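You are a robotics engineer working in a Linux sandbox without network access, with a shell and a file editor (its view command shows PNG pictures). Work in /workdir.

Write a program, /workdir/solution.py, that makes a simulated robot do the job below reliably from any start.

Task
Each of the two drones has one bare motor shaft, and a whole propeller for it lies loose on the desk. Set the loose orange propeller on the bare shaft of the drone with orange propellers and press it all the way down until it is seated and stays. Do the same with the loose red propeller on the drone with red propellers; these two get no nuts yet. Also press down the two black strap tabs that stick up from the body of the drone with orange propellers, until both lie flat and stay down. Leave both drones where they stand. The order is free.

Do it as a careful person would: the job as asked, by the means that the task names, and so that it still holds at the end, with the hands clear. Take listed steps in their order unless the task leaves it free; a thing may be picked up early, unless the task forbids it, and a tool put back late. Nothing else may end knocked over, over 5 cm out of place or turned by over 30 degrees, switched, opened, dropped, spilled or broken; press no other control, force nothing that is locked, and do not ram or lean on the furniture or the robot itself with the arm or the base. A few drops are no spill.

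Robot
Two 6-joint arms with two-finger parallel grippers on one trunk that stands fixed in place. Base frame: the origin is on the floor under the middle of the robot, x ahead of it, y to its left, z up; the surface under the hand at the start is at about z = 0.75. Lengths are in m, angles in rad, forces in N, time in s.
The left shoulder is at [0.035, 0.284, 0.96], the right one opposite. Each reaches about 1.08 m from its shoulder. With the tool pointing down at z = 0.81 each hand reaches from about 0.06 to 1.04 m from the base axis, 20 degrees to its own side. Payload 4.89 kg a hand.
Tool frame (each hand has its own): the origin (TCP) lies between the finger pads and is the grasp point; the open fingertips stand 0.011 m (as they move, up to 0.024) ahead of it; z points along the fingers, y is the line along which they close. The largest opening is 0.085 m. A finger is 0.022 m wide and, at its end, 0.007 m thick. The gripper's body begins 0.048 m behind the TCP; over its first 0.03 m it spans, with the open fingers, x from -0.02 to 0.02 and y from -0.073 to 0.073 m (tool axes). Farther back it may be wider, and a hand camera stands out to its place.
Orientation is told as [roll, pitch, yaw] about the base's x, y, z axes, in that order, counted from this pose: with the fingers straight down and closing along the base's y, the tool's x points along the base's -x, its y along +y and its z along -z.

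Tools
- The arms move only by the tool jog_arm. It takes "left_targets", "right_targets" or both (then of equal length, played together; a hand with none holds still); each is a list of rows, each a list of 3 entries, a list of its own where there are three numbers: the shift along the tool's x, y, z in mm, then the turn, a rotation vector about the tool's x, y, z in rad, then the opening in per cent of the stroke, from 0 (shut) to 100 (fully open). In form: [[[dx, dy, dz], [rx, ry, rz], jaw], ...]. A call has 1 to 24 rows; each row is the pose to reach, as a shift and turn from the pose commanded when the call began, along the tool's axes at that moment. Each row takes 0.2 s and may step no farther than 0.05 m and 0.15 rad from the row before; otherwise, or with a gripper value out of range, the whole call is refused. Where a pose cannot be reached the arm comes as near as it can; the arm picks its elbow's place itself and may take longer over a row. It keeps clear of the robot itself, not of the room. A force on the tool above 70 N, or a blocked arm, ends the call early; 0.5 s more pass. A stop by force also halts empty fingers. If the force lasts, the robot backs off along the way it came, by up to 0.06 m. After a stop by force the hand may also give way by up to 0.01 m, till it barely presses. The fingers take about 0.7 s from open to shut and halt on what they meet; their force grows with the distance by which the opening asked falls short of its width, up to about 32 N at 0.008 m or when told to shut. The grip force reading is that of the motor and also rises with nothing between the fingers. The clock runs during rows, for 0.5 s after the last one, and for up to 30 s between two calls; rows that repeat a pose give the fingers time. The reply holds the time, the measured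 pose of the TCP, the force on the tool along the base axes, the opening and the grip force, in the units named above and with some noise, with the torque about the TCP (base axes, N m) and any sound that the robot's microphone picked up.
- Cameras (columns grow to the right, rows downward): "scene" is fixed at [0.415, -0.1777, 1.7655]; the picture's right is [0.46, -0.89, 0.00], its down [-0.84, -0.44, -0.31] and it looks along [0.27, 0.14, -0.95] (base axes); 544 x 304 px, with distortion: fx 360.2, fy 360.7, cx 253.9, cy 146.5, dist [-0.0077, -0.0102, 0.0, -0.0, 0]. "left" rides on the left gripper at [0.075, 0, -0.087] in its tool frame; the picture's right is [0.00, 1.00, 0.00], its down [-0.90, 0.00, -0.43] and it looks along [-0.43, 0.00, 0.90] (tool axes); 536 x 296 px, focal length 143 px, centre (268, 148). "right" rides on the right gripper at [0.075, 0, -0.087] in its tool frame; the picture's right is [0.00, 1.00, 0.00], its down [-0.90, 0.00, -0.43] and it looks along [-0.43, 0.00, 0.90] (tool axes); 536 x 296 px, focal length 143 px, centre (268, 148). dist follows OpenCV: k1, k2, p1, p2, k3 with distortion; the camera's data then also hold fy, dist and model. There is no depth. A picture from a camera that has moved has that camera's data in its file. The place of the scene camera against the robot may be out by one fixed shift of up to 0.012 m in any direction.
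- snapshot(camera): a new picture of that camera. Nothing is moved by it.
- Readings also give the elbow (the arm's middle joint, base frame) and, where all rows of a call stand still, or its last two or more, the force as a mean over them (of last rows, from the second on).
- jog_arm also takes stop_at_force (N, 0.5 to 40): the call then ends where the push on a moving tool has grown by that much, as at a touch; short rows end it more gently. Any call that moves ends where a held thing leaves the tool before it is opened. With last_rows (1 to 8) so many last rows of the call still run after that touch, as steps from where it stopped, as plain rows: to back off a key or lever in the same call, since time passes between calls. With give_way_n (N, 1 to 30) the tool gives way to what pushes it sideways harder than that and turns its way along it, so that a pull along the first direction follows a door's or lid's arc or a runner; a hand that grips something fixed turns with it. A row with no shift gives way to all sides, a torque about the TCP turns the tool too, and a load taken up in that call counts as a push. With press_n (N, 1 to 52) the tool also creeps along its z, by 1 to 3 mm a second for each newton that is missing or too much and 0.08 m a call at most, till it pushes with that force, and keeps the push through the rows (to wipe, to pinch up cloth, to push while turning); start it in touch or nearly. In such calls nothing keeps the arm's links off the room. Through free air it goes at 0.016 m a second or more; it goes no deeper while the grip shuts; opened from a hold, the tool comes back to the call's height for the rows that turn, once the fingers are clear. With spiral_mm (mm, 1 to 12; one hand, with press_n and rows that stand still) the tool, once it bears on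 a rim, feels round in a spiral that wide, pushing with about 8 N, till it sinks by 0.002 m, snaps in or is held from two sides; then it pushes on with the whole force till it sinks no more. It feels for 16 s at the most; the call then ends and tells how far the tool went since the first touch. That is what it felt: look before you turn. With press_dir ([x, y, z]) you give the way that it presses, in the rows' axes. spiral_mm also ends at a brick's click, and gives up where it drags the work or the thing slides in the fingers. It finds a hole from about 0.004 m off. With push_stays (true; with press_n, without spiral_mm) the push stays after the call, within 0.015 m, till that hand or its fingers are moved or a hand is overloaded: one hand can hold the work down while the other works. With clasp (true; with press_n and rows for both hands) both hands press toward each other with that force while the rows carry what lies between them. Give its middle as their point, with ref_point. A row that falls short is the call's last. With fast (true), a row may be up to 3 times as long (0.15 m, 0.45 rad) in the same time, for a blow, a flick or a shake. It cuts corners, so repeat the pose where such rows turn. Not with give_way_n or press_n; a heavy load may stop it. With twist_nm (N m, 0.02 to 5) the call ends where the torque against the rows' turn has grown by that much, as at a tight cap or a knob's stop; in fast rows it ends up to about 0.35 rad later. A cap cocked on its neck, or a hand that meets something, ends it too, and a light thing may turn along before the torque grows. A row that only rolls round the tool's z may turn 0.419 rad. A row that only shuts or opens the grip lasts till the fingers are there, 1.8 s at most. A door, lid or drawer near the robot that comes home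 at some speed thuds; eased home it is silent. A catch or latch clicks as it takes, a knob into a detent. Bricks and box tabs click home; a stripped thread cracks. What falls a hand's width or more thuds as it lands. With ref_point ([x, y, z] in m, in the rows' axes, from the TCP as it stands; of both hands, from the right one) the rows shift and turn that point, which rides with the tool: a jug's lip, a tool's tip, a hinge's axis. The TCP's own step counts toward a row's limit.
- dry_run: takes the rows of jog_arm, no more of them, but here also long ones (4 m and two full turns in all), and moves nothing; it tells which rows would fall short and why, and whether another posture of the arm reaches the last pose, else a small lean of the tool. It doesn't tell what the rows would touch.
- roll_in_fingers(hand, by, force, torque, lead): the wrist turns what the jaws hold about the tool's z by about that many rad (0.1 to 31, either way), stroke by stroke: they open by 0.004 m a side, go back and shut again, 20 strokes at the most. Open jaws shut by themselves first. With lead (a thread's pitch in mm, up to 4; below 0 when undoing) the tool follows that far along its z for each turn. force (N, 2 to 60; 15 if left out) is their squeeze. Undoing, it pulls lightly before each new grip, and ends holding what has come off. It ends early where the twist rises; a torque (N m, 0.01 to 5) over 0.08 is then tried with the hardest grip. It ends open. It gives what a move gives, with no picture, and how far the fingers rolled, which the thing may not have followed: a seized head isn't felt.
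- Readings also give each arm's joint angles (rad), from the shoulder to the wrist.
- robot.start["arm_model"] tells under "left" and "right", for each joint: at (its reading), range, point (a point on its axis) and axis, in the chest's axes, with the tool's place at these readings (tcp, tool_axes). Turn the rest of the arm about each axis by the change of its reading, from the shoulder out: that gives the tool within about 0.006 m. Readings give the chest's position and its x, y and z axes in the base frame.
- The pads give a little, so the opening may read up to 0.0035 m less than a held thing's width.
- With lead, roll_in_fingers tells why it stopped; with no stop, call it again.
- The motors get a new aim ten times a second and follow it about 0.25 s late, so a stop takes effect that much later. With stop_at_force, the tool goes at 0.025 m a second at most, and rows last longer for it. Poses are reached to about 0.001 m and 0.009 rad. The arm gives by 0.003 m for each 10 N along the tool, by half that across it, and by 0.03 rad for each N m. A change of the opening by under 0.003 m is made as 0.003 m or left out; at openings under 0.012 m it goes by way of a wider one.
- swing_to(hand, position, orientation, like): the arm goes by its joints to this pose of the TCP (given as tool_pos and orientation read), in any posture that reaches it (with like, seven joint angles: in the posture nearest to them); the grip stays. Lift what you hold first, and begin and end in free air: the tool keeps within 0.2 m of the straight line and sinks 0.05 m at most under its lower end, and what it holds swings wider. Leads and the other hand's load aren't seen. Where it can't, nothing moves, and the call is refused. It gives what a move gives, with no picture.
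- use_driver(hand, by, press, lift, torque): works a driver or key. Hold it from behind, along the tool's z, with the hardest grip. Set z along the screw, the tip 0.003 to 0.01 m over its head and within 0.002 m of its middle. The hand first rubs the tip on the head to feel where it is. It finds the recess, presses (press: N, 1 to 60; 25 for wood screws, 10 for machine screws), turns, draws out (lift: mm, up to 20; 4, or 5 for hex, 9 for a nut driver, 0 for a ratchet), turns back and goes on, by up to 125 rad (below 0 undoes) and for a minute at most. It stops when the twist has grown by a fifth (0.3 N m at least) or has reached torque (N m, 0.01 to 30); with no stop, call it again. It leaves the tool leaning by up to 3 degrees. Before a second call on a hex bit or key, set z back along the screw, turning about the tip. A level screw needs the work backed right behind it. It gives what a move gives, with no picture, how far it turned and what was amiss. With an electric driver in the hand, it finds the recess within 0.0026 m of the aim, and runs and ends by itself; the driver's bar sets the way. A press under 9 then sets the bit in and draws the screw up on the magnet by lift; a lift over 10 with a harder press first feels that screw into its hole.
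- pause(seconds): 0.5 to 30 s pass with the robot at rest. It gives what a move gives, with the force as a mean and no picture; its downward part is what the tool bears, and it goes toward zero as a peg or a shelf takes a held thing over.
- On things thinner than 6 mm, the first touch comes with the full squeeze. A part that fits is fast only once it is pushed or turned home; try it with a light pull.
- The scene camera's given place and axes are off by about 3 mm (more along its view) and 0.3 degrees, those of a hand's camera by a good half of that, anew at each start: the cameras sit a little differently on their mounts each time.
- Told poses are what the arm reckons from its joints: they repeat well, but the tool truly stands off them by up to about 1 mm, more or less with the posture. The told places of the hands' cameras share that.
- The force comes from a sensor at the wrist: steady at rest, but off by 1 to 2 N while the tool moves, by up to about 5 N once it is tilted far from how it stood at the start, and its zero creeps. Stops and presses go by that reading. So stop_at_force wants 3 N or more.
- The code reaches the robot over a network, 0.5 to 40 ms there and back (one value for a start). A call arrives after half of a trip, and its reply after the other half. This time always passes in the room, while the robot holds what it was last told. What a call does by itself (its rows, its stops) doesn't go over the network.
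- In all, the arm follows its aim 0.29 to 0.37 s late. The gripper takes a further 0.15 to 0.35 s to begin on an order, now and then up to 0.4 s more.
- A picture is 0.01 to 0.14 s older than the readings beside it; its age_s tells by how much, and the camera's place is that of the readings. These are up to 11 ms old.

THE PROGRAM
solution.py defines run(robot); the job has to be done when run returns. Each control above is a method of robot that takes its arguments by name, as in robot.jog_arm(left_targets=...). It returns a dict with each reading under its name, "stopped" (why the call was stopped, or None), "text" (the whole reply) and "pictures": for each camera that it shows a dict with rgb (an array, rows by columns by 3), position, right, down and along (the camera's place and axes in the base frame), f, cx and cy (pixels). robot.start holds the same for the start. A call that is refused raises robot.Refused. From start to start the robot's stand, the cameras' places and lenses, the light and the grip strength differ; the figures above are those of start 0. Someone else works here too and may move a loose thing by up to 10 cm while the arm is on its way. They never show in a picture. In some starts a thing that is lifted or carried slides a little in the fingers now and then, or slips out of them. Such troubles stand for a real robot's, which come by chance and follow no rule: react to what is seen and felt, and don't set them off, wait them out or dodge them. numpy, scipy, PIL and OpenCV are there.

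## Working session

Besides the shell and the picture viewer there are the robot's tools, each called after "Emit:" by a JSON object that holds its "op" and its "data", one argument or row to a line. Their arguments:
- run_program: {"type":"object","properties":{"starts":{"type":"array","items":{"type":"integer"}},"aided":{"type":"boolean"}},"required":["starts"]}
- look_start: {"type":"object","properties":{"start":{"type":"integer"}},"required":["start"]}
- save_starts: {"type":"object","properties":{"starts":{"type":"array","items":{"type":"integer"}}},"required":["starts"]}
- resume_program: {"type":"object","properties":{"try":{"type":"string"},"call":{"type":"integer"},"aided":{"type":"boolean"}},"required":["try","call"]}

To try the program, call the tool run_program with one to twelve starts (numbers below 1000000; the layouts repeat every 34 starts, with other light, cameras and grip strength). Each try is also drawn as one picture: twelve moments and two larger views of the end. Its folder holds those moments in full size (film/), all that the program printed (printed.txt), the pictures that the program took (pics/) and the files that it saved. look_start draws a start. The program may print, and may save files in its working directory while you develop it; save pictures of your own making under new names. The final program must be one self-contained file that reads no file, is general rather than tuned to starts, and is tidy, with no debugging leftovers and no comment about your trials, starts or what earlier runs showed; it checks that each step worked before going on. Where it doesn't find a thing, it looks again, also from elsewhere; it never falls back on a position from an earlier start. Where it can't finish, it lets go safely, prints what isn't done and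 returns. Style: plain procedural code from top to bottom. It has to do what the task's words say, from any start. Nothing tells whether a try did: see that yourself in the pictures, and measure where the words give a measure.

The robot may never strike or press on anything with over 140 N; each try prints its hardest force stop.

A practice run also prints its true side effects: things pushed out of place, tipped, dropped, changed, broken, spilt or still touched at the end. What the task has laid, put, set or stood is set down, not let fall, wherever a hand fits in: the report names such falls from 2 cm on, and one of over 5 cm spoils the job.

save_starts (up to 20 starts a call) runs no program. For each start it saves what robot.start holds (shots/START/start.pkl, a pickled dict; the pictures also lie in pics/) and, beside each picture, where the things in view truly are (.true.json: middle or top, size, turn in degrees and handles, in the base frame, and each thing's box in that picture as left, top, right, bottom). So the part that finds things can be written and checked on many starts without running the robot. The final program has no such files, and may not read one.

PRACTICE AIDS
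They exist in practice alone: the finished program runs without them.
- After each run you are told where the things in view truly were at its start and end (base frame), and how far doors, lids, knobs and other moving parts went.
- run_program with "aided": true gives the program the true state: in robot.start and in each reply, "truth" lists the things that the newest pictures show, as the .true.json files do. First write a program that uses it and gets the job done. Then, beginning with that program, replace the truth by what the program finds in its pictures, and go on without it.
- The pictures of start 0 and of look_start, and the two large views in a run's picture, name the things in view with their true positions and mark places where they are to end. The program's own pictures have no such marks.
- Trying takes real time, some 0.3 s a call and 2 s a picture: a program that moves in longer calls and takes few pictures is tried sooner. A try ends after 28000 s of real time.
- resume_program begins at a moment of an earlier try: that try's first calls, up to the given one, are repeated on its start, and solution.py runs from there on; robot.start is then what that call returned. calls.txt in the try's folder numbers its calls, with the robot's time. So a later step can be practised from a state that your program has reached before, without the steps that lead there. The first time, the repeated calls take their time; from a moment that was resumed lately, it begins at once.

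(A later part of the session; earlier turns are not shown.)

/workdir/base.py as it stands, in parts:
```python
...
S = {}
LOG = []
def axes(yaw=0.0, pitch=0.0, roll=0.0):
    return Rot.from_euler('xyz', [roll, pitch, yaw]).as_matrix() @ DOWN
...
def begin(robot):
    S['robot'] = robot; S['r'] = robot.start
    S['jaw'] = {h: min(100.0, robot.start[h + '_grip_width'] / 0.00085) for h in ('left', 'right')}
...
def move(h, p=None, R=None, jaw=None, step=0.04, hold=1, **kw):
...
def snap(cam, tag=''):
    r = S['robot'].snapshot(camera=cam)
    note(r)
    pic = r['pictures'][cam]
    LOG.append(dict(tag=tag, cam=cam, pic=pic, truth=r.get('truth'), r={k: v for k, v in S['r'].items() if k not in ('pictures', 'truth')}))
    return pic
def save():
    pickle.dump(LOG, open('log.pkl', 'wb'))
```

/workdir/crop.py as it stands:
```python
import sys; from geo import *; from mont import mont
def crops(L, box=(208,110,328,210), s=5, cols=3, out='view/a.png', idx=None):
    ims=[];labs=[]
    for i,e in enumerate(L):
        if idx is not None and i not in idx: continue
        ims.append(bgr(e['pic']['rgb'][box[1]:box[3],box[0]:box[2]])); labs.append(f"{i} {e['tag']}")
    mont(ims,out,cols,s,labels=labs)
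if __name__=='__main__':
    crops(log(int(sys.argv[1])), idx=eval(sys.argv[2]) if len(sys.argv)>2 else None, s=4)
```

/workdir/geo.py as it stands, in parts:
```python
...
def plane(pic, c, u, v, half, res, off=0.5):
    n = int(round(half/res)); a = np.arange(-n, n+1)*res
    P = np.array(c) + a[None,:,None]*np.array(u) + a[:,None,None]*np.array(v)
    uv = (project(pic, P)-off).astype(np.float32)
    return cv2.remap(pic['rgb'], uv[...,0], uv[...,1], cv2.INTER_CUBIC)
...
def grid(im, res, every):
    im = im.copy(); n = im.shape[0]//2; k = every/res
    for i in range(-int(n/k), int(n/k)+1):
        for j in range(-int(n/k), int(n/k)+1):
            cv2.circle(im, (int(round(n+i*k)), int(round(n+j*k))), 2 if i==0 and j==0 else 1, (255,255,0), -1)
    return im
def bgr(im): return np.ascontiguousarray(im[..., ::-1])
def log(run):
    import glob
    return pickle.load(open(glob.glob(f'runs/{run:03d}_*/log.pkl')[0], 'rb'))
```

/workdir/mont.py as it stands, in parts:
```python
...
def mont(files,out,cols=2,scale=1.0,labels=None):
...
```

View /workdir/view/a.png

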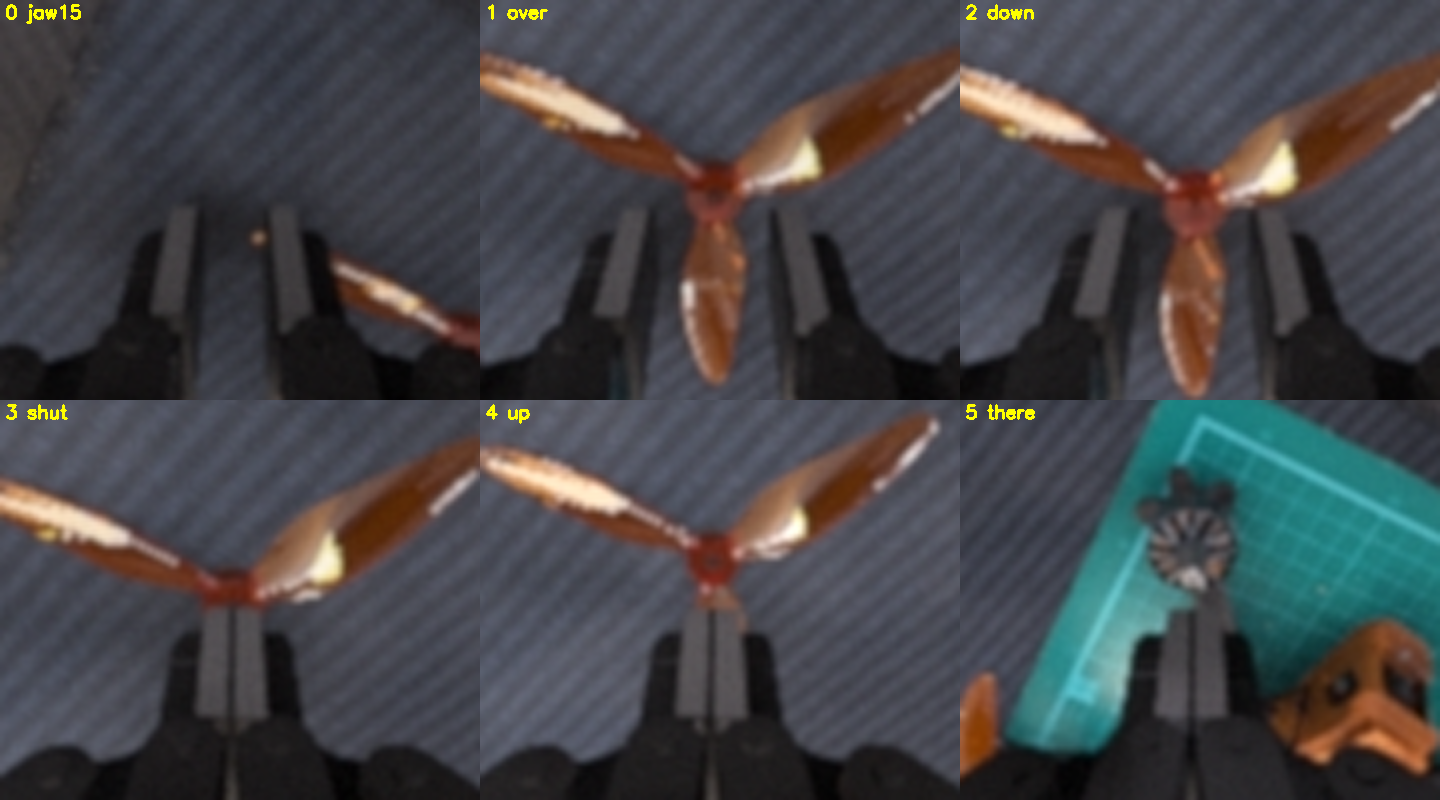

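```bash
cd /workdir; cat >> base.py <<'E'
def tr(name):
    for t in LOG[-1]['truth'] or []:
        if t['name'] == name: return t
def show(h, tag=''):
    r = S['r']
    ex=[l[:150] for l in r['text'].split('\n') if not l.startswith(('left','right','chest','clock'))]
    print(tag, 't', r['clock'], r[h+'_tool_pos'], r[h+'_orientation'], 'F', r[h+'_force'], 'T', r[h+'_ft_torque'], 'w', r[h+'_grip_width'], r[h+'_grip_force'], ex)
E
cat > e3.py <<'E'
def run(robot):
    begin(robot)
    h='right'; name='amber nose port propeller'
    hub=np.array([0.750,-0.431,0.753]); yaw=30
    for e,dz in ((1.0,0.001),(3.0,0.001),(-2,0.001)):
        R=axes(np.radians(yaw))
        p=hub-R[:,0]*0.015
        move(h,p+[0,0,0.05],R,jaw=26,hold=3)
        move(h,p+[0,0,0.024+dz],R,step=0.003,stop_at_force=5); show(h,'down'); 
        p=hub-R[:,0]*(0.011-e/1000)
        move(h,p+[0,0,0.024+dz],R,step=0.002,jaw=20,hold=2); show(h,'fwd'); snap(h,f'fwd {e}'); print(tr(name))
        move(h,jaw=0,hold=5); show(h,'shut'); snap(h,'shut'); print(tr(name))
        move(h,p+[0,0,0.06],R,step=0.01); show(h,'up'); snap(h,'up'); print(tr(name))
        move(h,p+[0,0,0.024+dz],R,step=0.005); move(h,jaw=20,hold=4); move(h,p+[0,0,0.06],R,step=0.01); snap(h,'released'); t=tr(name); print(t)
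        a=np.radians(t['yaw']+90); hub=np.array(t['centre'])+[-0.015*np.sin(a),0.015*np.cos(a),0]; hub[2]=0.753; yaw=t['yaw']+120
    save()
E
cat base.py e3.py > solution.py
```

```text
(no output)
```

Emit:
{"op": "run_program", "data": {
  "starts": [0],
  "aided": true
}}

```text
start 0: the program ran to its end; ended at 50 s after 36 calls; force stops 0; side effects: none; picture: runs/005_start0/film.png
truly, at the start (base frame, m): amber drone nose port motor middle [0.745, -0.255, 0.776], turned to -0.0 degrees (shut 0.0, open 360.0); red drone nose starboard motor middle [0.765, 0.159, 0.776], turned to 0.0 degrees (shut 0.0, open 360.0); amber drone nose strap tab middle [0.839, -0.125, 0.808], turned to 70.0 degrees (shut 0.0, open 70.0); amber drone tail strap tab middle [0.864, -0.251, 0.817], turned to 70.0 degrees (shut 0.0, open 70.0); amber nose port propeller middle [0.75, -0.446, 0.757], turned -90.0 degrees; drone video goggles middle [0.793, -0.642, 0.801], turned -20.0 degrees; red drone nose strap tab middle [0.827, 0.097, 0.796], turned to -0.0 degrees (shut 0.0, open 70.0); red nose port propeller middle [0.74, -0.031, 0.786], turned -89.0 degrees; red drone nose battery strap middle [0.822, 0.072, 0.79], slid to -0.0 (shut -0.003, open 0.003); red drone nose port motor middle [0.736, -0.019, 0.775], turned to 0.3 degrees (shut 0.0, open 360.0); red nose starboard propeller middle [0.763, 0.321, 0.754], turned -90.0 degrees; red-propeller drone middle [0.817, 0.059, 0.777], turned -99.0 degrees; padded pouch middle [0.92, -0.427, 0.77]; amber tail port propeller middle [0.868, -0.271, 0.788], turned -90.0 degrees; amber drone tail port motor middle [0.877, -0.278, 0.776], turned to -0.0 degrees (shut 0.0, open 360.0); red drone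 tail battery strap middle [0.861, 0.04, 0.792], slid to -0.0 (shut -0.003, open 0.003)
truly, at the end (base frame, m): amber drone nose port motor middle [0.745, -0.255, 0.776], turned to -0.0 degrees (shut 0.0, open 360.0); red drone nose starboard motor middle [0.765, 0.159, 0.776], turned to 0.0 degrees (shut 0.0, open 360.0); amber drone nose strap tab middle [0.839, -0.125, 0.808], turned to 70.0 degrees (shut 0.0, open 70.0); amber drone tail strap tab middle [0.864, -0.251, 0.817], turned to 70.0 degrees (shut 0.0, open 70.0); amber nose port propeller middle [0.748, -0.448, 0.757], turned -68.0 degrees; padded pouch middle [0.92, -0.427, 0.77]; amber tail port propeller middle [0.868, -0.271, 0.788], turned -90.0 degrees; amber drone tail port motor middle [0.877, -0.278, 0.776], turned to -0.0 degrees (shut 0.0, open 360.0); drone video goggles middle [0.793, -0.642, 0.801], turned -20.0 degrees; speaker volume knob middle [1.0, -0.454, 0.777], turned to 130.0 degrees (shut 0.0, open 270.0); amber drone nose battery strap middle [0.831, -0.18, 0.797], slid to -0.0 (shut -0.003, open 0.003); amber drone tail battery strap middle [0.873, -0.196, 0.797], slid to -0.0 (shut -0.003, open 0.003); amber-propeller drone middle [0.825, -0.176, 0.777], turned -99.0 degrees; amber drone power wires middle [0.91, -0.191, 0.787], turned to -0.0 degrees (shut -10.0, open 10.0); desk pad middle [0.825, -0.147, 0.751], turned -89.0 degrees; main speaker middle [1.064, -0.408, 0.837], turned -93.0 degrees
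truly, parts that move: amber drone nose port motor turns from 0 (shut) to 360 (open) degrees: -0 at the start, -0 to -0 on the way, -0 at the end; red drone nose starboard motor turns from 0 (shut) to 360 (open) degrees: 0 at the start, 0 to 0 on the way, 0 at the end; amber drone nose strap tab turns from 0 (shut) to 70 (open) degrees: 70 at the start, 70 to 70 on the way, 70 at the end; amber drone tail strap tab turns from 0 (shut) to 70 (open) degrees: 70 at the start, 70 to 70 on the way, 70 at the end; red drone nose strap tab turns from 0 (shut) to 70 (open) degrees: -0 at the start, -0 to -0 on the way, -0 at the end; red drone nose battery strap slides from -3 (shut) to 3 (open) mm: -0 at the start, -0 to -0 on the way, -0 at the end; red drone nose port motor turns from 0 (shut) to 360 (open) degrees: 0.3 at the start, 0.3 to 0.3 on the way, 0.3 at the end; amber drone tail port motor turns from 0 (shut) to 360 (open) degrees: -0 at the start, -0 to -0 on the way, -0 at the end
0, 'tilt': 1, 'foot_top_z': [0.786, 0.797]}
{'name': 'amber nose port propeller', 'centre': [0.749, -0.447, 0.757], 'size': [0.097, 0.112, 0.008], 'yaw': -87.0, 'tilt': 0, 'foot_top_z': [0.753, 0.761]}
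down t 21.4 [0.7604, -0.4241, 0.7778] [-0.005, 0.0, 0.572] F [0.7, 0.1, -0.1] T [-0.01, 0.1, 0.03] w 0.0219 0.1 []
fwd t 23.3 [0.7547, -0.4274, 0.7781] [0.003, -0.001, 0.581] F [1.0, 0.2, -0.5] T [-0.03, 0.12, 0.01] w 0.0171 0.0 []
{'name': 'amber nose port propeller', 'centre': [0.747, -0.449, 0.757], 'size': [0.097, 0.112, 0.008], 'yaw': -86.0, 'tilt': 0, 'foot_top_z': [0.753, 0.761]}
shut t 25.6 [0.7547, -0.4274, 0.7782] [0.003, -0.001, 0.581] F [0.6, 0.1, -0.5] T [-0.01, 0.06, 0.02] w 0.0135 31.5 []
{'name': 'amber nose port propeller', 'centre': [0.747, -0.449, 0.757], 'size': [0.097, 0.112, 0.008], 'yaw': -84.0, 'tilt': 1, 'foot_top_z': [0.752, 0.762]}
up t 27.4 [0.755, -0.4278, 0.8133] [0.004, 0.007, 0.572] F [1.3, 0.2, -0.4] T [-0.02, 0.18, 0.0] w 0.0135 32.0 []
{'name': 'amber nose port propeller', 'centre': [0.747, -0.449, 0.792], 'size': [0.097, 0.112, 0.008], 'yaw': -84.0, 'tilt': 1, 'foot_top_z': [0.787, 0.797]}
{'name': 'amber nose port propeller', 'centre': [0.748, -0.449, 0.757], 'size': [0.097, 0.112, 0.008], 'yaw': -84.0, 'tilt': 0, 'foot_top_z': [0.753, 0.761]}
down t 37.9 [0.7587, -0.4251, 0.7786] [0.002, -0.002, 0.632] F [0.4, -0.4, 0.0] T [0.06, 0.05, 0.03] w 0.0219 0.2 []
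fwd t 39.4 [0.7571, -0.4268, 0.7777] [0.002, -0.002, 0.632] F [0.5, 0.7, -0.2] T [-0.1, 0.07, 0.03] w 0.0171 0.1 []
{'name': 'amber nose port propeller', 'centre': [0.748, -0.449, 0.757], 'size': [0.097, 0.112, 0.008], 'yaw': -84.0, 'tilt': 0, 'foot_top_z': [0.753, 0.761]}
shut t 41.9 [0.7571, -0.4268, 0.7781] [0.002, -0.002, 0.632] F [0.7, 1.5, 0.6] T [-0.13, 0.05, -0.01] w 0.0117 32.1 []
{'name': 'amber nose port propeller', 'centre': [0.749, -0.45, 0.759], 'size': [0.097, 0.112, 0.008], 'yaw': -80.0, 'tilt': 3, 'foot_top_z': [0.751, 0.766]}
up t 43.2 [0.7577, -0.4261, 0.8125] [0.002, -0.002, 0.623] F [0.8, 0.7, -0.7] T [-0.1, 0.09, 0.01] w 0.0 24.2 ['stopped in row 5 (right hand): the held thing left the tool; the commanded pose is now the measured one']
{'name': 'amber nose port propeller', 'centre': [0.748, -0.449, 0.757], 'size': [0.097, 0.112, 0.008], 'yaw': -69.0, 'tilt': 0, 'foot_top_z': [0.753, 0.761]}
{'name': 'amber nose port propeller', 'centre': [0.748, -0.448, 0.757], 'size': [0.097, 0.112, 0.008], 'yaw': -68.0, 'tilt': 0, 'foot_top_z': [0.753, 0.761]}
```

```bash
cd /workdir; cat runs/005*/printed.txt | cut -c1-220; python3 -c "
from crop import *
crops(log(5),s=3.5,cols=4)"
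```

```text
down t 5.6 [0.7633, -0.4232, 0.7784] [0.003, 0.0, 0.527] F [0.4, -0.3, 0.5] T [0.06, 0.05, 0.04] w 0.0216 0.1 []
fwd t 7.3 [0.7586, -0.4258, 0.7787] [0.003, 0.0, 0.527] F [0.9, -0.1, -0.7] T [0.03, 0.12, 0.02] w 0.0168 0.0 []
{'name': 'amber nose port propeller', 'centre': [0.749, -0.446, 0.757], 'size': [0.097, 0.112, 0.008], 'yaw': -90.0, 'tilt': 0, 'foot_top_z': [0.753, 0.761]}
shut t 9.6 [0.7586, -0.4258, 0.7787] [0.003, 0.0, 0.527] F [0.8, 0.0, -0.5] T [0.02, 0.11, 0.01] w 0.0135 31.5 []
{'name': 'amber nose port propeller', 'centre': [0.75, -0.447, 0.758], 'size': [0.097, 0.112, 0.008], 'yaw': -87.0, 'tilt': 1, 'foot_top_z': [0.752, 0.763]}
up t 11.3 [0.7584, -0.4259, 0.8117] [-0.005, 0.0, 0.518] F [-0.1, 0.4, -0.3] T [-0.04, -0.01, 0.0] w 0.0135 31.4 []
{'name': 'amber nose port propeller', 'centre': [0.749, -0.447, 0.791], 'size': [0.097, 0.112, 0.008], 'yaw': -88.0, 'tilt': 1, 'foot_top_z': [0.786, 0.797]}
{'name': 'amber nose port propeller', 'centre': [0.749, -0.447, 0.757], 'size': [0.097, 0.112, 0.008], 'yaw': -87.0, 'tilt': 0, 'foot_top_z': [0.753, 0.761]}
down t 21.4 [0.7604, -0.4241, 0.7778] [-0.005, 0.0, 0.572] F [0.7, 0.1, -0.1] T [-0.01, 0.1, 0.03] w 0.0219 0.1 []
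fwd t 23.3 [0.7547, -0.4274, 0.7781] [0.003, -0.001, 0.581] F [1.0, 0.2, -0.5] T [-0.03, 0.12, 0.01] w 0.0171 0.0 []
{'name': 'amber nose port propeller', 'centre': [0.747, -0.449, 0.757], 'size': [0.097, 0.112, 0.008], 'yaw': -86.0, 'tilt': 0, 'foot_top_z': [0.753, 0.761]}
shut t 25.6 [0.7547, -0.4274, 0.7782] [0.003, -0.001, 0.581] F [0.6, 0.1, -0.5] T [-0.01, 0.06, 0.02] w 0.0135 31.5 []
{'name': 'amber nose port propeller', 'centre': [0.747, -0.449, 0.757], 'size': [0.097, 0.112, 0.008], 'yaw': -84.0, 'tilt': 1, 'foot_top_z': [0.752, 0.762]}
up t 27.4 [0.755, -0.4278, 0.8133] [0.004, 0.007, 0.572] F [1.3, 0.2, -0.4] T [-0.02, 0.18, 0.0] w 0.0135 32.0 []
{'name': 'amber nose port propeller', 'centre': [0.747, -0.449, 0.792], 'size': [0.097, 0.112, 0.008], 'yaw': -84.0, 'tilt': 1, 'foot_top_z': [0.787, 0.797]}
{'name': 'amber nose port propeller', 'centre': [0.748, -0.449, 0.757], 'size': [0.097, 0.112, 0.008], 'yaw': -84.0, 'tilt': 0, 'foot_top_z': [0.753, 0.761]}
down t 37.9 [0.7587, -0.4251, 0.7786] [0.002, -0.002, 0.632] F [0.4, -0.4, 0.0] T [0.06, 0.05, 0.03] w 0.0219 0.2 []
fwd t 39.4 [0.7571, -0.4268, 0.7777] [0.002, -0.002, 0.632] F [0.5, 0.7, -0.2] T [-0.1, 0.07, 0.03] w 0.0171 0.1 []
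{'name': 'amber nose port propeller', 'centre': [0.748, -0.449, 0.757], 'size': [0.097, 0.112, 0.008], 'yaw': -84.0, 'tilt': 0, 'foot_top_z': [0.753, 0.761]}
shut t 41.9 [0.7571, -0.4268, 0.7781] [0.002, -0.002, 0.632] F [0.7, 1.5, 0.6] T [-0.13, 0.05, -0.01] w 0.0117 32.1 []
{'name': 'amber nose port propeller', 'centre': [0.749, -0.45, 0.759], 'size': [0.097, 0.112, 0.008], 'yaw': -80.0, 'tilt': 3, 'foot_top_z': [0.751, 0.766]}
up t 43.2 [0.7577, -0.4261, 0.8125] [0.002, -0.002, 0.623] F [0.8, 0.7, -0.7] T [-0.1, 0.09, 0.01] w 0.0 24.2 ['stopped in row 5 (right hand): the held thing left the tool; the commanded pose is now the measured one']
{'name': 'amber nose port propeller', 'centre': [0.748, -0.449, 0.757], 'size': [0.097, 0.112, 0.008], 'yaw': -69.0, 'tilt': 0, 'foot_top_z': [0.753, 0.761]}
{'name': 'amber nose port propeller', 'centre': [0.748, -0.448, 0.757], 'size': [0.097, 0.112, 0.008], 'yaw': -68.0, 'tilt': 0, 'foot_top_z': [0.753, 0.761]}
```

View /workdir/view/a.png

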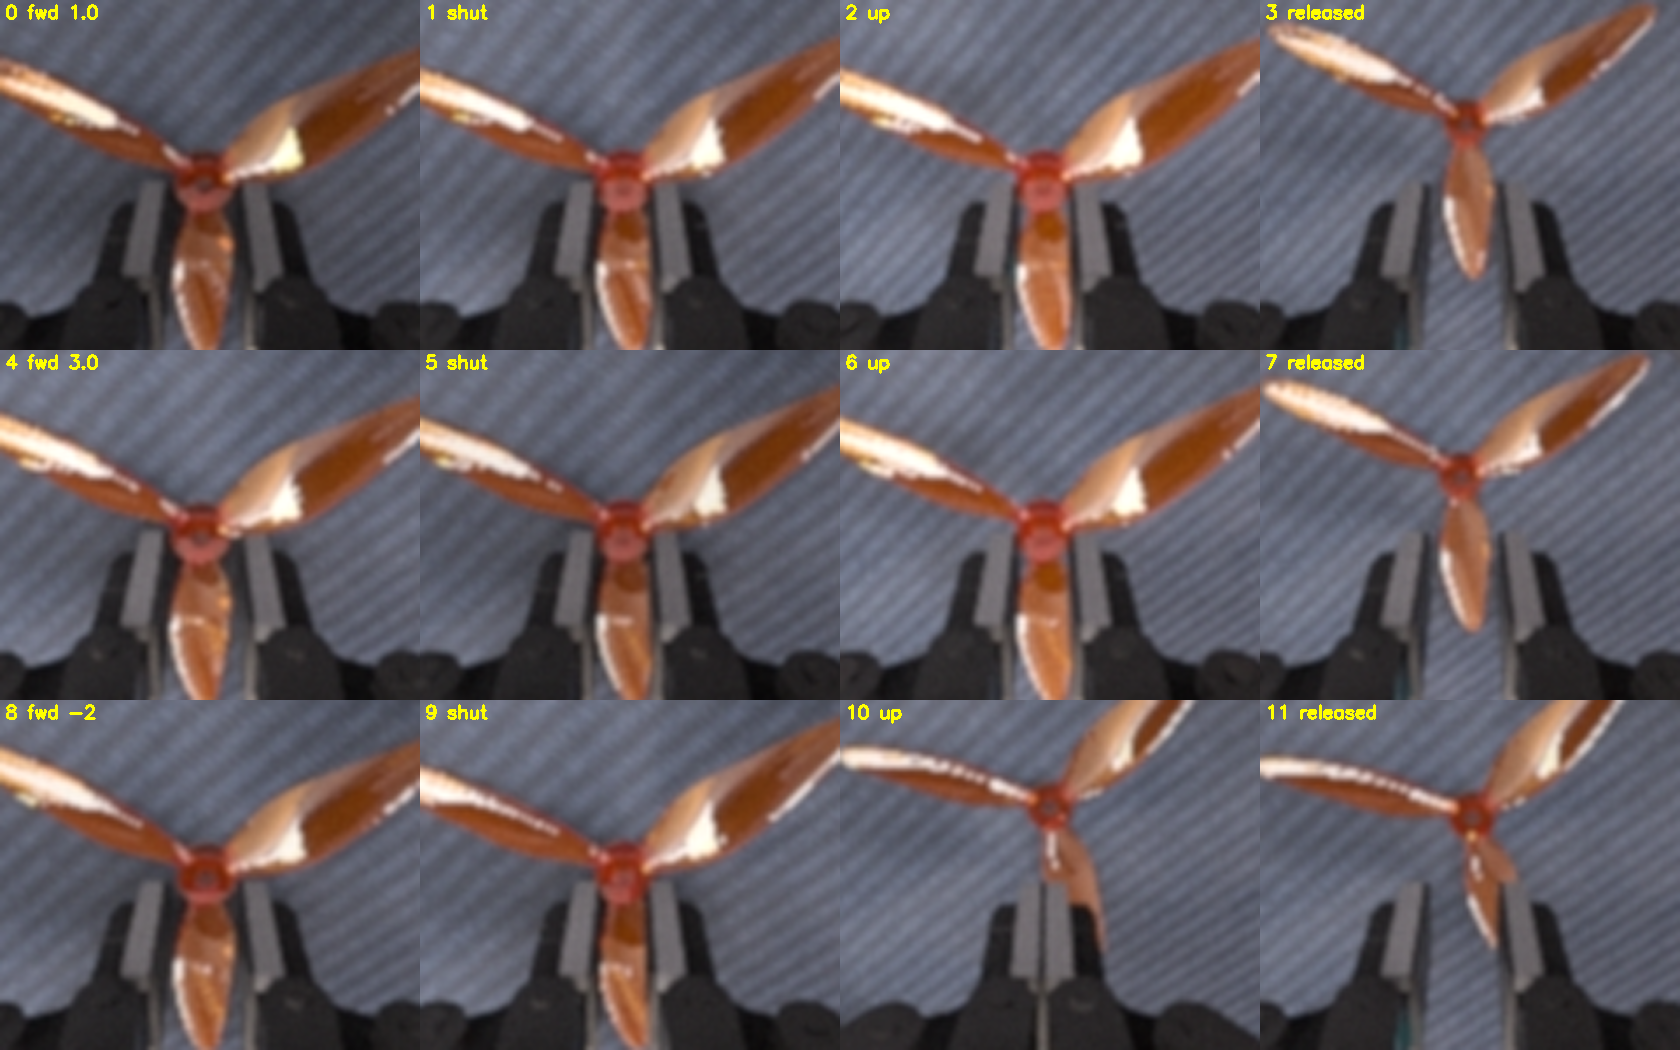

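```bash
cd /workdir; cat > e4.py <<'E'
def run(robot):
    begin(robot)
    h='right'; name='amber nose port propeller'
    hub=np.array([0.750,-0.431,0.753]); yaw=30; e=3; dz=0.001
    R=axes(np.radians(yaw))
    p=hub-R[:,0]*0.015
    move(h,p+[0,0,0.05],R,jaw=26,hold=3)
    move(h,p+[0,0,0.024+dz],R,step=0.003,stop_at_force=5)
    p=hub-R[:,0]*(0.011-e/1000)
    move(h,p+[0,0,0.024+dz],R,step=0.002,jaw=20,hold=2)
    move(h,jaw=0,hold=5); show(h,'shut')
    move(h,p+[0,0,0.10],R,step=0.01); snap(h,'up'); print(tr(name))
    m=np.array([0.745,-0.255,0])-R[:,0]*0.010
    move(h,m+[0,0,0.85],R,step=0.02); snap(h,'there')
    move(h,m+[0,0,0.826],R,step=0.005); move(h,m+[0,0,0.826],R); snap(h,'near'); show(h,'near')
    move('left',[0.70,-0.05,0.93],axes(-1.2)); 
    move('left',[0.70,-0.10,0.84],axes(-1.2,-0.5)); snap('left','side')
    for z in np.arange(0.823,0.803,-0.0015):
        move(h,m+[0,0,z],R,hold=3); show(h,f'{z:.4f}')
        if S['r']['right_force'][2]>12: break
    snap(h,'touch'); print(tr(name)); snap('left','side')
    r=move(h,hold=3,press_n=20,spiral_mm=3); show(h,'spiral'); print(r['text'].split('\n')[-3:]); snap(h,'pressed'); print(tr(name)); snap('left','side')
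    move(h,jaw=20,hold=4); move(h,m+[0,0,0.85],R,step=0.01); snap(h,'left it'); print(tr(name)); snap('left','side')
    save()
E
cat base.py e4.py > solution.py
```

```text
(no output)
```

Emit:
{"op": "run_program", "data": {
  "starts": [0],
  "aided": true
}}

```text
start 0: the program ran to its end; ended at 39 s after 29 calls; force stops 0; side effects: none; picture: runs/006_start0/film.png
truly, at the start (base frame, m): amber drone nose port motor middle [0.745, -0.255, 0.776], turned to -0.0 degrees (shut 0.0, open 360.0); red drone nose starboard motor middle [0.765, 0.159, 0.776], turned to 0.0 degrees (shut 0.0, open 360.0); amber drone nose strap tab middle [0.839, -0.125, 0.808], turned to 70.0 degrees (shut 0.0, open 70.0); amber drone tail strap tab middle [0.864, -0.251, 0.817], turned to 70.0 degrees (shut 0.0, open 70.0); amber nose port propeller middle [0.75, -0.446, 0.757], turned -90.0 degrees; drone video goggles middle [0.793, -0.642, 0.801], turned -20.0 degrees; red drone nose strap tab middle [0.827, 0.097, 0.796], turned to -0.0 degrees (shut 0.0, open 70.0); red nose port propeller middle [0.74, -0.031, 0.786], turned -89.0 degrees; red drone nose battery strap middle [0.822, 0.072, 0.79], slid to -0.0 (shut -0.003, open 0.003); red drone nose port motor middle [0.736, -0.019, 0.775], turned to 0.3 degrees (shut 0.0, open 360.0); red nose starboard propeller middle [0.763, 0.321, 0.754], turned -90.0 degrees; red-propeller drone middle [0.817, 0.059, 0.777], turned -99.0 degrees; padded pouch middle [0.92, -0.427, 0.77]; amber tail port propeller middle [0.868, -0.271, 0.788], turned -90.0 degrees; amber drone tail port motor middle [0.877, -0.278, 0.776], turned to -0.0 degrees (shut 0.0, open 360.0); red drone tail battery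 strap middle [0.861, 0.04, 0.792], slid to -0.0 (shut -0.003, open 0.003)
truly, at the end (base frame, m): amber drone nose port motor middle [0.745, -0.256, 0.776], turned to -6.6 degrees (shut 0.0, open 360.0); red drone nose starboard motor middle [0.766, 0.159, 0.776], turned to 0.0 degrees (shut 0.0, open 360.0); amber drone nose strap tab middle [0.838, -0.125, 0.808], turned to 70.0 degrees (shut 0.0, open 70.0); amber drone tail strap tab middle [0.864, -0.251, 0.817], turned to 70.0 degrees (shut 0.0, open 70.0); amber nose port propeller middle [0.745, -0.272, 0.788], turned -88.0 degrees; propeller nut middle [0.772, -0.075, 0.795], turned -91.0 degrees; amber nose starboard propeller middle [0.776, -0.063, 0.788], turned -91.0 degrees; amber drone nose starboard motor middle [0.772, -0.075, 0.776], turned to -1.9 degrees (shut 0.0, open 360.0); propeller nut middle [0.734, -0.018, 0.793], turned -90.0 degrees; red nose port propeller middle [0.738, -0.03, 0.786], turned -90.0 degrees; red drone nose port motor middle [0.734, -0.018, 0.775], turned to 0.3 degrees (shut 0.0, open 360.0); amber drone nose battery strap middle [0.83, -0.18, 0.797], slid to -0.0 (shut -0.003, open 0.003); amber-propeller drone middle [0.825, -0.176, 0.777], turned -98.0 degrees; amber drone tail battery strap middle [0.873, -0.196, 0.797], slid to -0.0 (shut -0.003, open 0.003); amber tail port propeller middle [0.868, -0.271, 0.788], turned -89.0 degrees; desk pad middle [0.825, -0.147, 0.751], turned -89.0 degrees
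truly, parts that move: amber drone nose port motor turns from 0 (shut) to 360 (open) degrees: -0 at the start, -6.6 to 18.2 on the way, -6.6 at the end; red drone nose starboard motor turns from 0 (shut) to 360 (open) degrees: 0 at the start, 0 to 0 on the way, 0 at the end; amber drone nose strap tab turns from 0 (shut) to 70 (open) degrees: 70 at the start, 70 to 70 on the way, 70 at the end; amber drone tail strap tab turns from 0 (shut) to 70 (open) degrees: 70 at the start, 70 to 70 on the way, 70 at the end; red drone nose strap tab turns from 0 (shut) to 70 (open) degrees: -0 at the start, -0 to -0 on the way, -0 at the end; red drone nose battery strap slides from -3 (shut) to 3 (open) mm: -0 at the start, -0 to -0 on the way, -0 at the end; red drone nose port motor turns from 0 (shut) to 360 (open) degrees: 0.3 at the start, 0.3 to 0.9 on the way, 0.3 at the end; amber drone tail port motor turns from 0 (shut) to 360 (open) degrees: -0 at the start, -0 to -0 on the way, 0 at the end
shut t 9.7 [0.7572, -0.4265, 0.7781] [-0.003, 0.007, 0.529] F [0.1, -0.2, -0.4] T [0.03, 0.01, 0.02] w 0.0135 32.1 []
{'name': 'amber nose port propeller', 'centre': [0.747, -0.448, 0.832], 'size': [0.097, 0.112, 0.008], 'yaw': -88.0, 'tilt': 1, 'foot_top_z': [0.827, 0.837]}
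near t 18.0 [0.7532, -0.2507, 0.8259] [-0.002, 0.007, 0.518] F [0.3, 0.6, -0.2] T [-0.08, 0.04, 0.04] w 0.0135 31.0 []
0.8230 t 23.9 [0.7539, -0.2494, 0.823] [-0.002, -0.002, 0.527] F [0.7, -1.0, -0.1] T [0.15, 0.1, 0.02] w 0.0135 31.6 []
0.8215 t 25.4 [0.7536, -0.2506, 0.8219] [0.004, -0.002, 0.52] F [0.0, -0.9, 1.7] T [0.05, 0.08, 0.03] w 0.0135 31.6 []
0.8200 t 26.9 [0.7538, -0.2496, 0.8201] [-0.004, 0.0, 0.527] F [1.3, -0.3, 2.2] T [0.03, 0.06, 0.01] w 0.0135 31.3 []
0.8185 t 28.4 [0.7541, -0.25, 0.8201] [0.004, 0.002, 0.518] F [0.1, -0.7, 4.4] T [0.0, 0.08, 0.02] w 0.0135 31.6 []
0.8170 t 29.8 [0.7538, -0.2501, 0.8196] [0.002, 0.0, 0.529] F [0.4, 0.6, 9.8] T [-0.08, 0.08, 0.02] w 0.0135 32.1 []
0.8155 t 31.3 [0.7535, -0.2503, 0.8195] [-0.005, 0.0, 0.52] F [-0.6, 0.6, 18.6] T [-0.09, 0.23, 0.01] w 0.0135 31.8 []
{'name': 'amber nose port propeller', 'centre': [0.744, -0.271, 0.799], 'size': [0.097, 0.112, 0.008], 'yaw': -87.0, 'tilt': 0, 'foot_top_z': [0.794, 0.803]}
spiral t 34.7 [0.7527, -0.2508, 0.8058] [-0.003, -0.028, 0.522] F [0.4, -0.4, 2.2] T [0.07, 0.1, 0.02] w 0.0135 31.7 ['the right tool went since the first touch: [-0.001, -0.0006, -0.0138]', 'heard: snap', 'stopped in row 4 (right hand): it sank and bears again, or is held from two sides; the commanded pose is now the measured one']
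['chest axes: [[1.0, 0.0, 0.0], [0.0, 1.0, 0.0], [0.0, 0.0, 1.0]]', 'heard: snap', 'stopped in row 4 (right hand): it sank and bears again, or is held from two sides; the commanded pose is now the measured one']
{'name': 'amber nose port propeller', 'centre': [0.744, -0.272, 0.784], 'size': [0.097, 0.112, 0.008], 'yaw': -87.0, 'tilt': 1, 'foot_top_z': [0.778, 0.79]}
{'name': 'amber nose port propeller', 'centre': [0.745, -0.272, 0.788], 'size': [0.097, 0.112, 0.008], 'yaw': -88.0, 'tilt': 0, 'foot_top_z': [0.784, 0.792]}
```

```bash
cd /workdir; cat runs/006*/printed.txt | cut -c1-260; python3 -c "
from crop import *
crops(log(6),box=(188,90,348,210),s=2.6,cols=4)"
```

```text
shut t 9.7 [0.7572, -0.4265, 0.7781] [-0.003, 0.007, 0.529] F [0.1, -0.2, -0.4] T [0.03, 0.01, 0.02] w 0.0135 32.1 []
{'name': 'amber nose port propeller', 'centre': [0.747, -0.448, 0.832], 'size': [0.097, 0.112, 0.008], 'yaw': -88.0, 'tilt': 1, 'foot_top_z': [0.827, 0.837]}
near t 18.0 [0.7532, -0.2507, 0.8259] [-0.002, 0.007, 0.518] F [0.3, 0.6, -0.2] T [-0.08, 0.04, 0.04] w 0.0135 31.0 []
0.8230 t 23.9 [0.7539, -0.2494, 0.823] [-0.002, -0.002, 0.527] F [0.7, -1.0, -0.1] T [0.15, 0.1, 0.02] w 0.0135 31.6 []
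0.8215 t 25.4 [0.7536, -0.2506, 0.8219] [0.004, -0.002, 0.52] F [0.0, -0.9, 1.7] T [0.05, 0.08, 0.03] w 0.0135 31.6 []
0.8200 t 26.9 [0.7538, -0.2496, 0.8201] [-0.004, 0.0, 0.527] F [1.3, -0.3, 2.2] T [0.03, 0.06, 0.01] w 0.0135 31.3 []
0.8185 t 28.4 [0.7541, -0.25, 0.8201] [0.004, 0.002, 0.518] F [0.1, -0.7, 4.4] T [0.0, 0.08, 0.02] w 0.0135 31.6 []
0.8170 t 29.8 [0.7538, -0.2501, 0.8196] [0.002, 0.0, 0.529] F [0.4, 0.6, 9.8] T [-0.08, 0.08, 0.02] w 0.0135 32.1 []
0.8155 t 31.3 [0.7535, -0.2503, 0.8195] [-0.005, 0.0, 0.52] F [-0.6, 0.6, 18.6] T [-0.09, 0.23, 0.01] w 0.0135 31.8 []
{'name': 'amber nose port propeller', 'centre': [0.744, -0.271, 0.799], 'size': [0.097, 0.112, 0.008], 'yaw': -87.0, 'tilt': 0, 'foot_top_z': [0.794, 0.803]}
spiral t 34.7 [0.7527, -0.2508, 0.8058] [-0.003, -0.028, 0.522] F [0.4, -0.4, 2.2] T [0.07, 0.1, 0.02] w 0.0135 31.7 ['the right tool went since the first touch: [-0.001, -0.0006, -0.0138]', 'heard: snap', 'stopped in row 4 (right hand): it sank and bears agai
['chest axes: [[1.0, 0.0, 0.0], [0.0, 1.0, 0.0], [0.0, 0.0, 1.0]]', 'heard: snap', 'stopped in row 4 (right hand): it sank and bears again, or is held from two sides; the commanded pose is now the measured one']
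{'name': 'amber nose port propeller', 'centre': [0.744, -0.272, 0.784], 'size': [0.097, 0.112, 0.008], 'yaw': -87.0, 'tilt': 1, 'foot_top_z': [0.778, 0.79]}
{'name': 'amber nose port propeller', 'centre': [0.745, -0.272, 0.788], 'size': [0.097, 0.112, 0.008], 'yaw': -88.0, 'tilt': 0, 'foot_top_z': [0.784, 0.792]}
```

View /workdir/view/a.png

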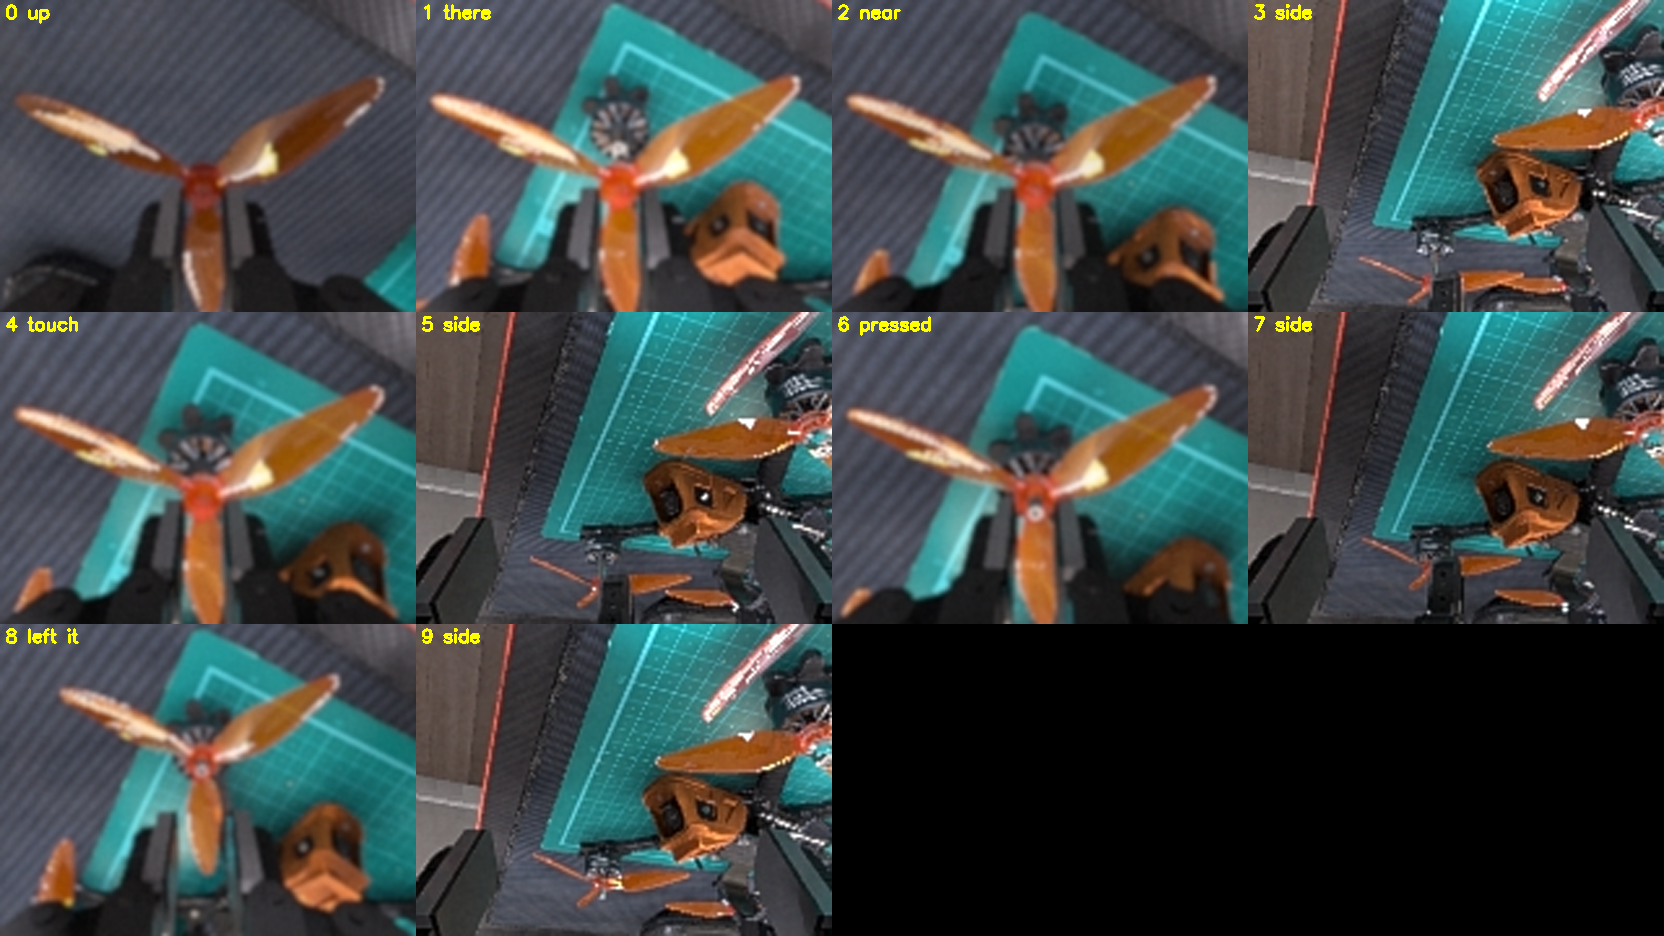

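```bash
cd /workdir; cat > e5.py <<'E'
def run(robot):
    begin(robot)
    h='left'
    C=np.array([0.8253,-0.176,0]); a=np.radians(-9.3); u=np.array([np.cos(a),np.sin(a),0]); v=np.array([-np.sin(a),np.cos(a),0]); Z=np.array([0,0,1.])
    move('right',[0.62,-0.55,1.05],axes())
    move(h,C+u*-0.02+Z*0.95,axes(a))
    move(h,C+u*0.09+Z*0.90,axes(a)); snap(h,'top')
    move(h,C+u*0.0+Z*0.92,axes(a))
    move(h,C+u*-0.06+Z*0.88,axes(a,-0.9)); snap(h,'front')
    move(h,C+u*-0.04+v*0.04+Z*0.88,axes(a,-0.8)); snap(h,'front l')
    move(h,C+u*-0.0-v*0.05+Z*0.89,axes(a,-0.8)); snap(h,'front r')
    move(h,C+u*0.0+Z*0.95,axes(a))
    save()
E
cat base.py e5.py > solution.py
```

```text
(no output)
```

Emit:
{"op": "run_program", "data": {
  "starts": [0],
  "aided": true
}}

```text
start 0: the program ran to its end; ended at 13 s after 12 calls; force stops 0; side effects: none; picture: runs/007_start0/film.png
truly, at the start (base frame, m): amber drone nose port motor middle [0.745, -0.255, 0.776], turned to -0.0 degrees (shut 0.0, open 360.0); red drone nose starboard motor middle [0.765, 0.159, 0.776], turned to 0.0 degrees (shut 0.0, open 360.0); amber drone nose strap tab middle [0.839, -0.125, 0.808], turned to 70.0 degrees (shut 0.0, open 70.0); amber drone tail strap tab middle [0.864, -0.251, 0.817], turned to 70.0 degrees (shut 0.0, open 70.0); amber nose port propeller middle [0.75, -0.446, 0.757], turned -90.0 degrees; drone video goggles middle [0.793, -0.642, 0.801], turned -20.0 degrees; red drone nose strap tab middle [0.827, 0.097, 0.796], turned to -0.0 degrees (shut 0.0, open 70.0); red nose port propeller middle [0.74, -0.031, 0.786], turned -89.0 degrees; red drone nose battery strap middle [0.822, 0.072, 0.79], slid to -0.0 (shut -0.003, open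 0.003); red drone nose port motor middle [0.736, -0.019, 0.775], turned to 0.3 degrees (shut 0.0, open 360.0); red nose starboard propeller middle [0.763, 0.321, 0.754], turned -90.0 degrees; red-propeller drone middle [0.817, 0.059, 0.777], turned -99.0 degrees; padded pouch middle [0.92, -0.427, 0.77]; amber tail port propeller middle [0.868, -0.271, 0.788], turned -90.0 degrees; amber drone tail port motor middle [0.877, -0.278, 0.776], turned to -0.0 degrees (shut 0.0, open 360.0); red drone tail battery strap middle [0.861, 0.04, 0.792], slid to -0.0 (shut -0.003, open 0.003)
truly, at the end (base frame, m): amber drone nose port motor middle [0.745, -0.255, 0.776], turned to -0.0 degrees (shut 0.0, open 360.0); red drone nose starboard motor middle [0.765, 0.159, 0.776], turned to 0.0 degrees (shut 0.0, open 360.0); amber drone nose strap tab middle [0.839, -0.125, 0.808], turned to 70.0 degrees (shut 0.0, open 70.0); amber drone tail strap tab middle [0.864, -0.251, 0.817], turned to 70.0 degrees (shut 0.0, open 70.0); amber drone nose battery strap middle [0.831, -0.18, 0.797], slid to -0.0 (shut -0.003, open 0.003); amber drone tail battery strap middle [0.873, -0.196, 0.797], slid to -0.0 (shut -0.003, open 0.003); amber drone power socket middle [0.921, -0.199, 0.805], turned to 32.0 degrees (shut -15.0, open 45.0); amber-propeller drone middle [0.825, -0.176, 0.777], turned -99.0 degrees; propeller nut middle [0.877, -0.278, 0.795], turned -90.0 degrees; amber drone power wires middle [0.91, -0.191, 0.787], turned to -0.0 degrees (shut -10.0, open 10.0); amber tail port propeller middle [0.868, -0.271, 0.788], turned -90.0 degrees; amber drone tail port motor middle [0.877, -0.278, 0.776], turned to -0.0 degrees (shut 0.0, open 360.0); desk pad middle [0.825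, -0.147, 0.751], turned -89.0 degrees; propeller nut middle [0.906, -0.097, 0.795], turned -90.0 degrees; propeller nut middle [0.773, -0.074, 0.795], turned -90.0 degrees; amber tail starboard propeller middle [0.907, -0.111, 0.788], turned -90.0 degrees
truly, parts that move: amber drone nose port motor turns from 0 (shut) to 360 (open) degrees: -0 at the start, -0 to -0 on the way, -0 at the end; red drone nose starboard motor turns from 0 (shut) to 360 (open) degrees: 0 at the start, 0 to 0 on the way, 0 at the end; amber drone nose strap tab turns from 0 (shut) to 70 (open) degrees: 70 at the start, 70 to 70 on the way, 70 at the end; amber drone tail strap tab turns from 0 (shut) to 70 (open) degrees: 70 at the start, 70 to 70 on the way, 70 at the end; red drone nose strap tab turns from 0 (shut) to 70 (open) degrees: -0 at the start, -0 to -0 on the way, -0 at the end; red drone nose battery strap slides from -3 (shut) to 3 (open) mm: -0 at the start, -0 to -0 on the way, -0 at the end; red drone nose port motor turns from 0 (shut) to 360 (open) degrees: 0.3 at the start, 0.3 to 0.3 on the way, 0.3 at the end; amber drone tail port motor turns from 0 (shut) to 360 (open) degrees: -0 at the start, -0 to -0 on the way, -0 at the end
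```

```bash
cd /workdir; python3 -c "
from geo import *; from mont import mont
L=log(7)
C=np.array([0.8253,-0.176,0]); a=np.radians(-9.3); u=np.array([np.cos(a),np.sin(a),0]); v=np.array([-np.sin(a),np.cos(a),0]); Z=np.array([0,0,1.])
ims=[]
ims.append(bgr(grid(plane(L[0]['pic'],C+u*0.03+Z*.815,-v,-u,.09,.0003),.0003,.01)))
for i,uu in ((1,0.006),(2,0.006),(1,0.051),(3,0.051)):
    ims.append(bgr(grid(plane(L[i]['pic'],C+u*uu+Z*.81,-v,-Z,.09,.0003),.0003,.01)))
ims.append(cv2.resize(bgr(L[1]['pic']['rgb'][::-1,::-1][60:296,150:386]),(600,600),interpolation=cv2.INTER_CUBIC))
ims=[(255*(i/255.)**0.7).astype(np.uint8) for i in ims]
mont(ims,'view/a.png',3,1)
"
```

```text
(no output)
```

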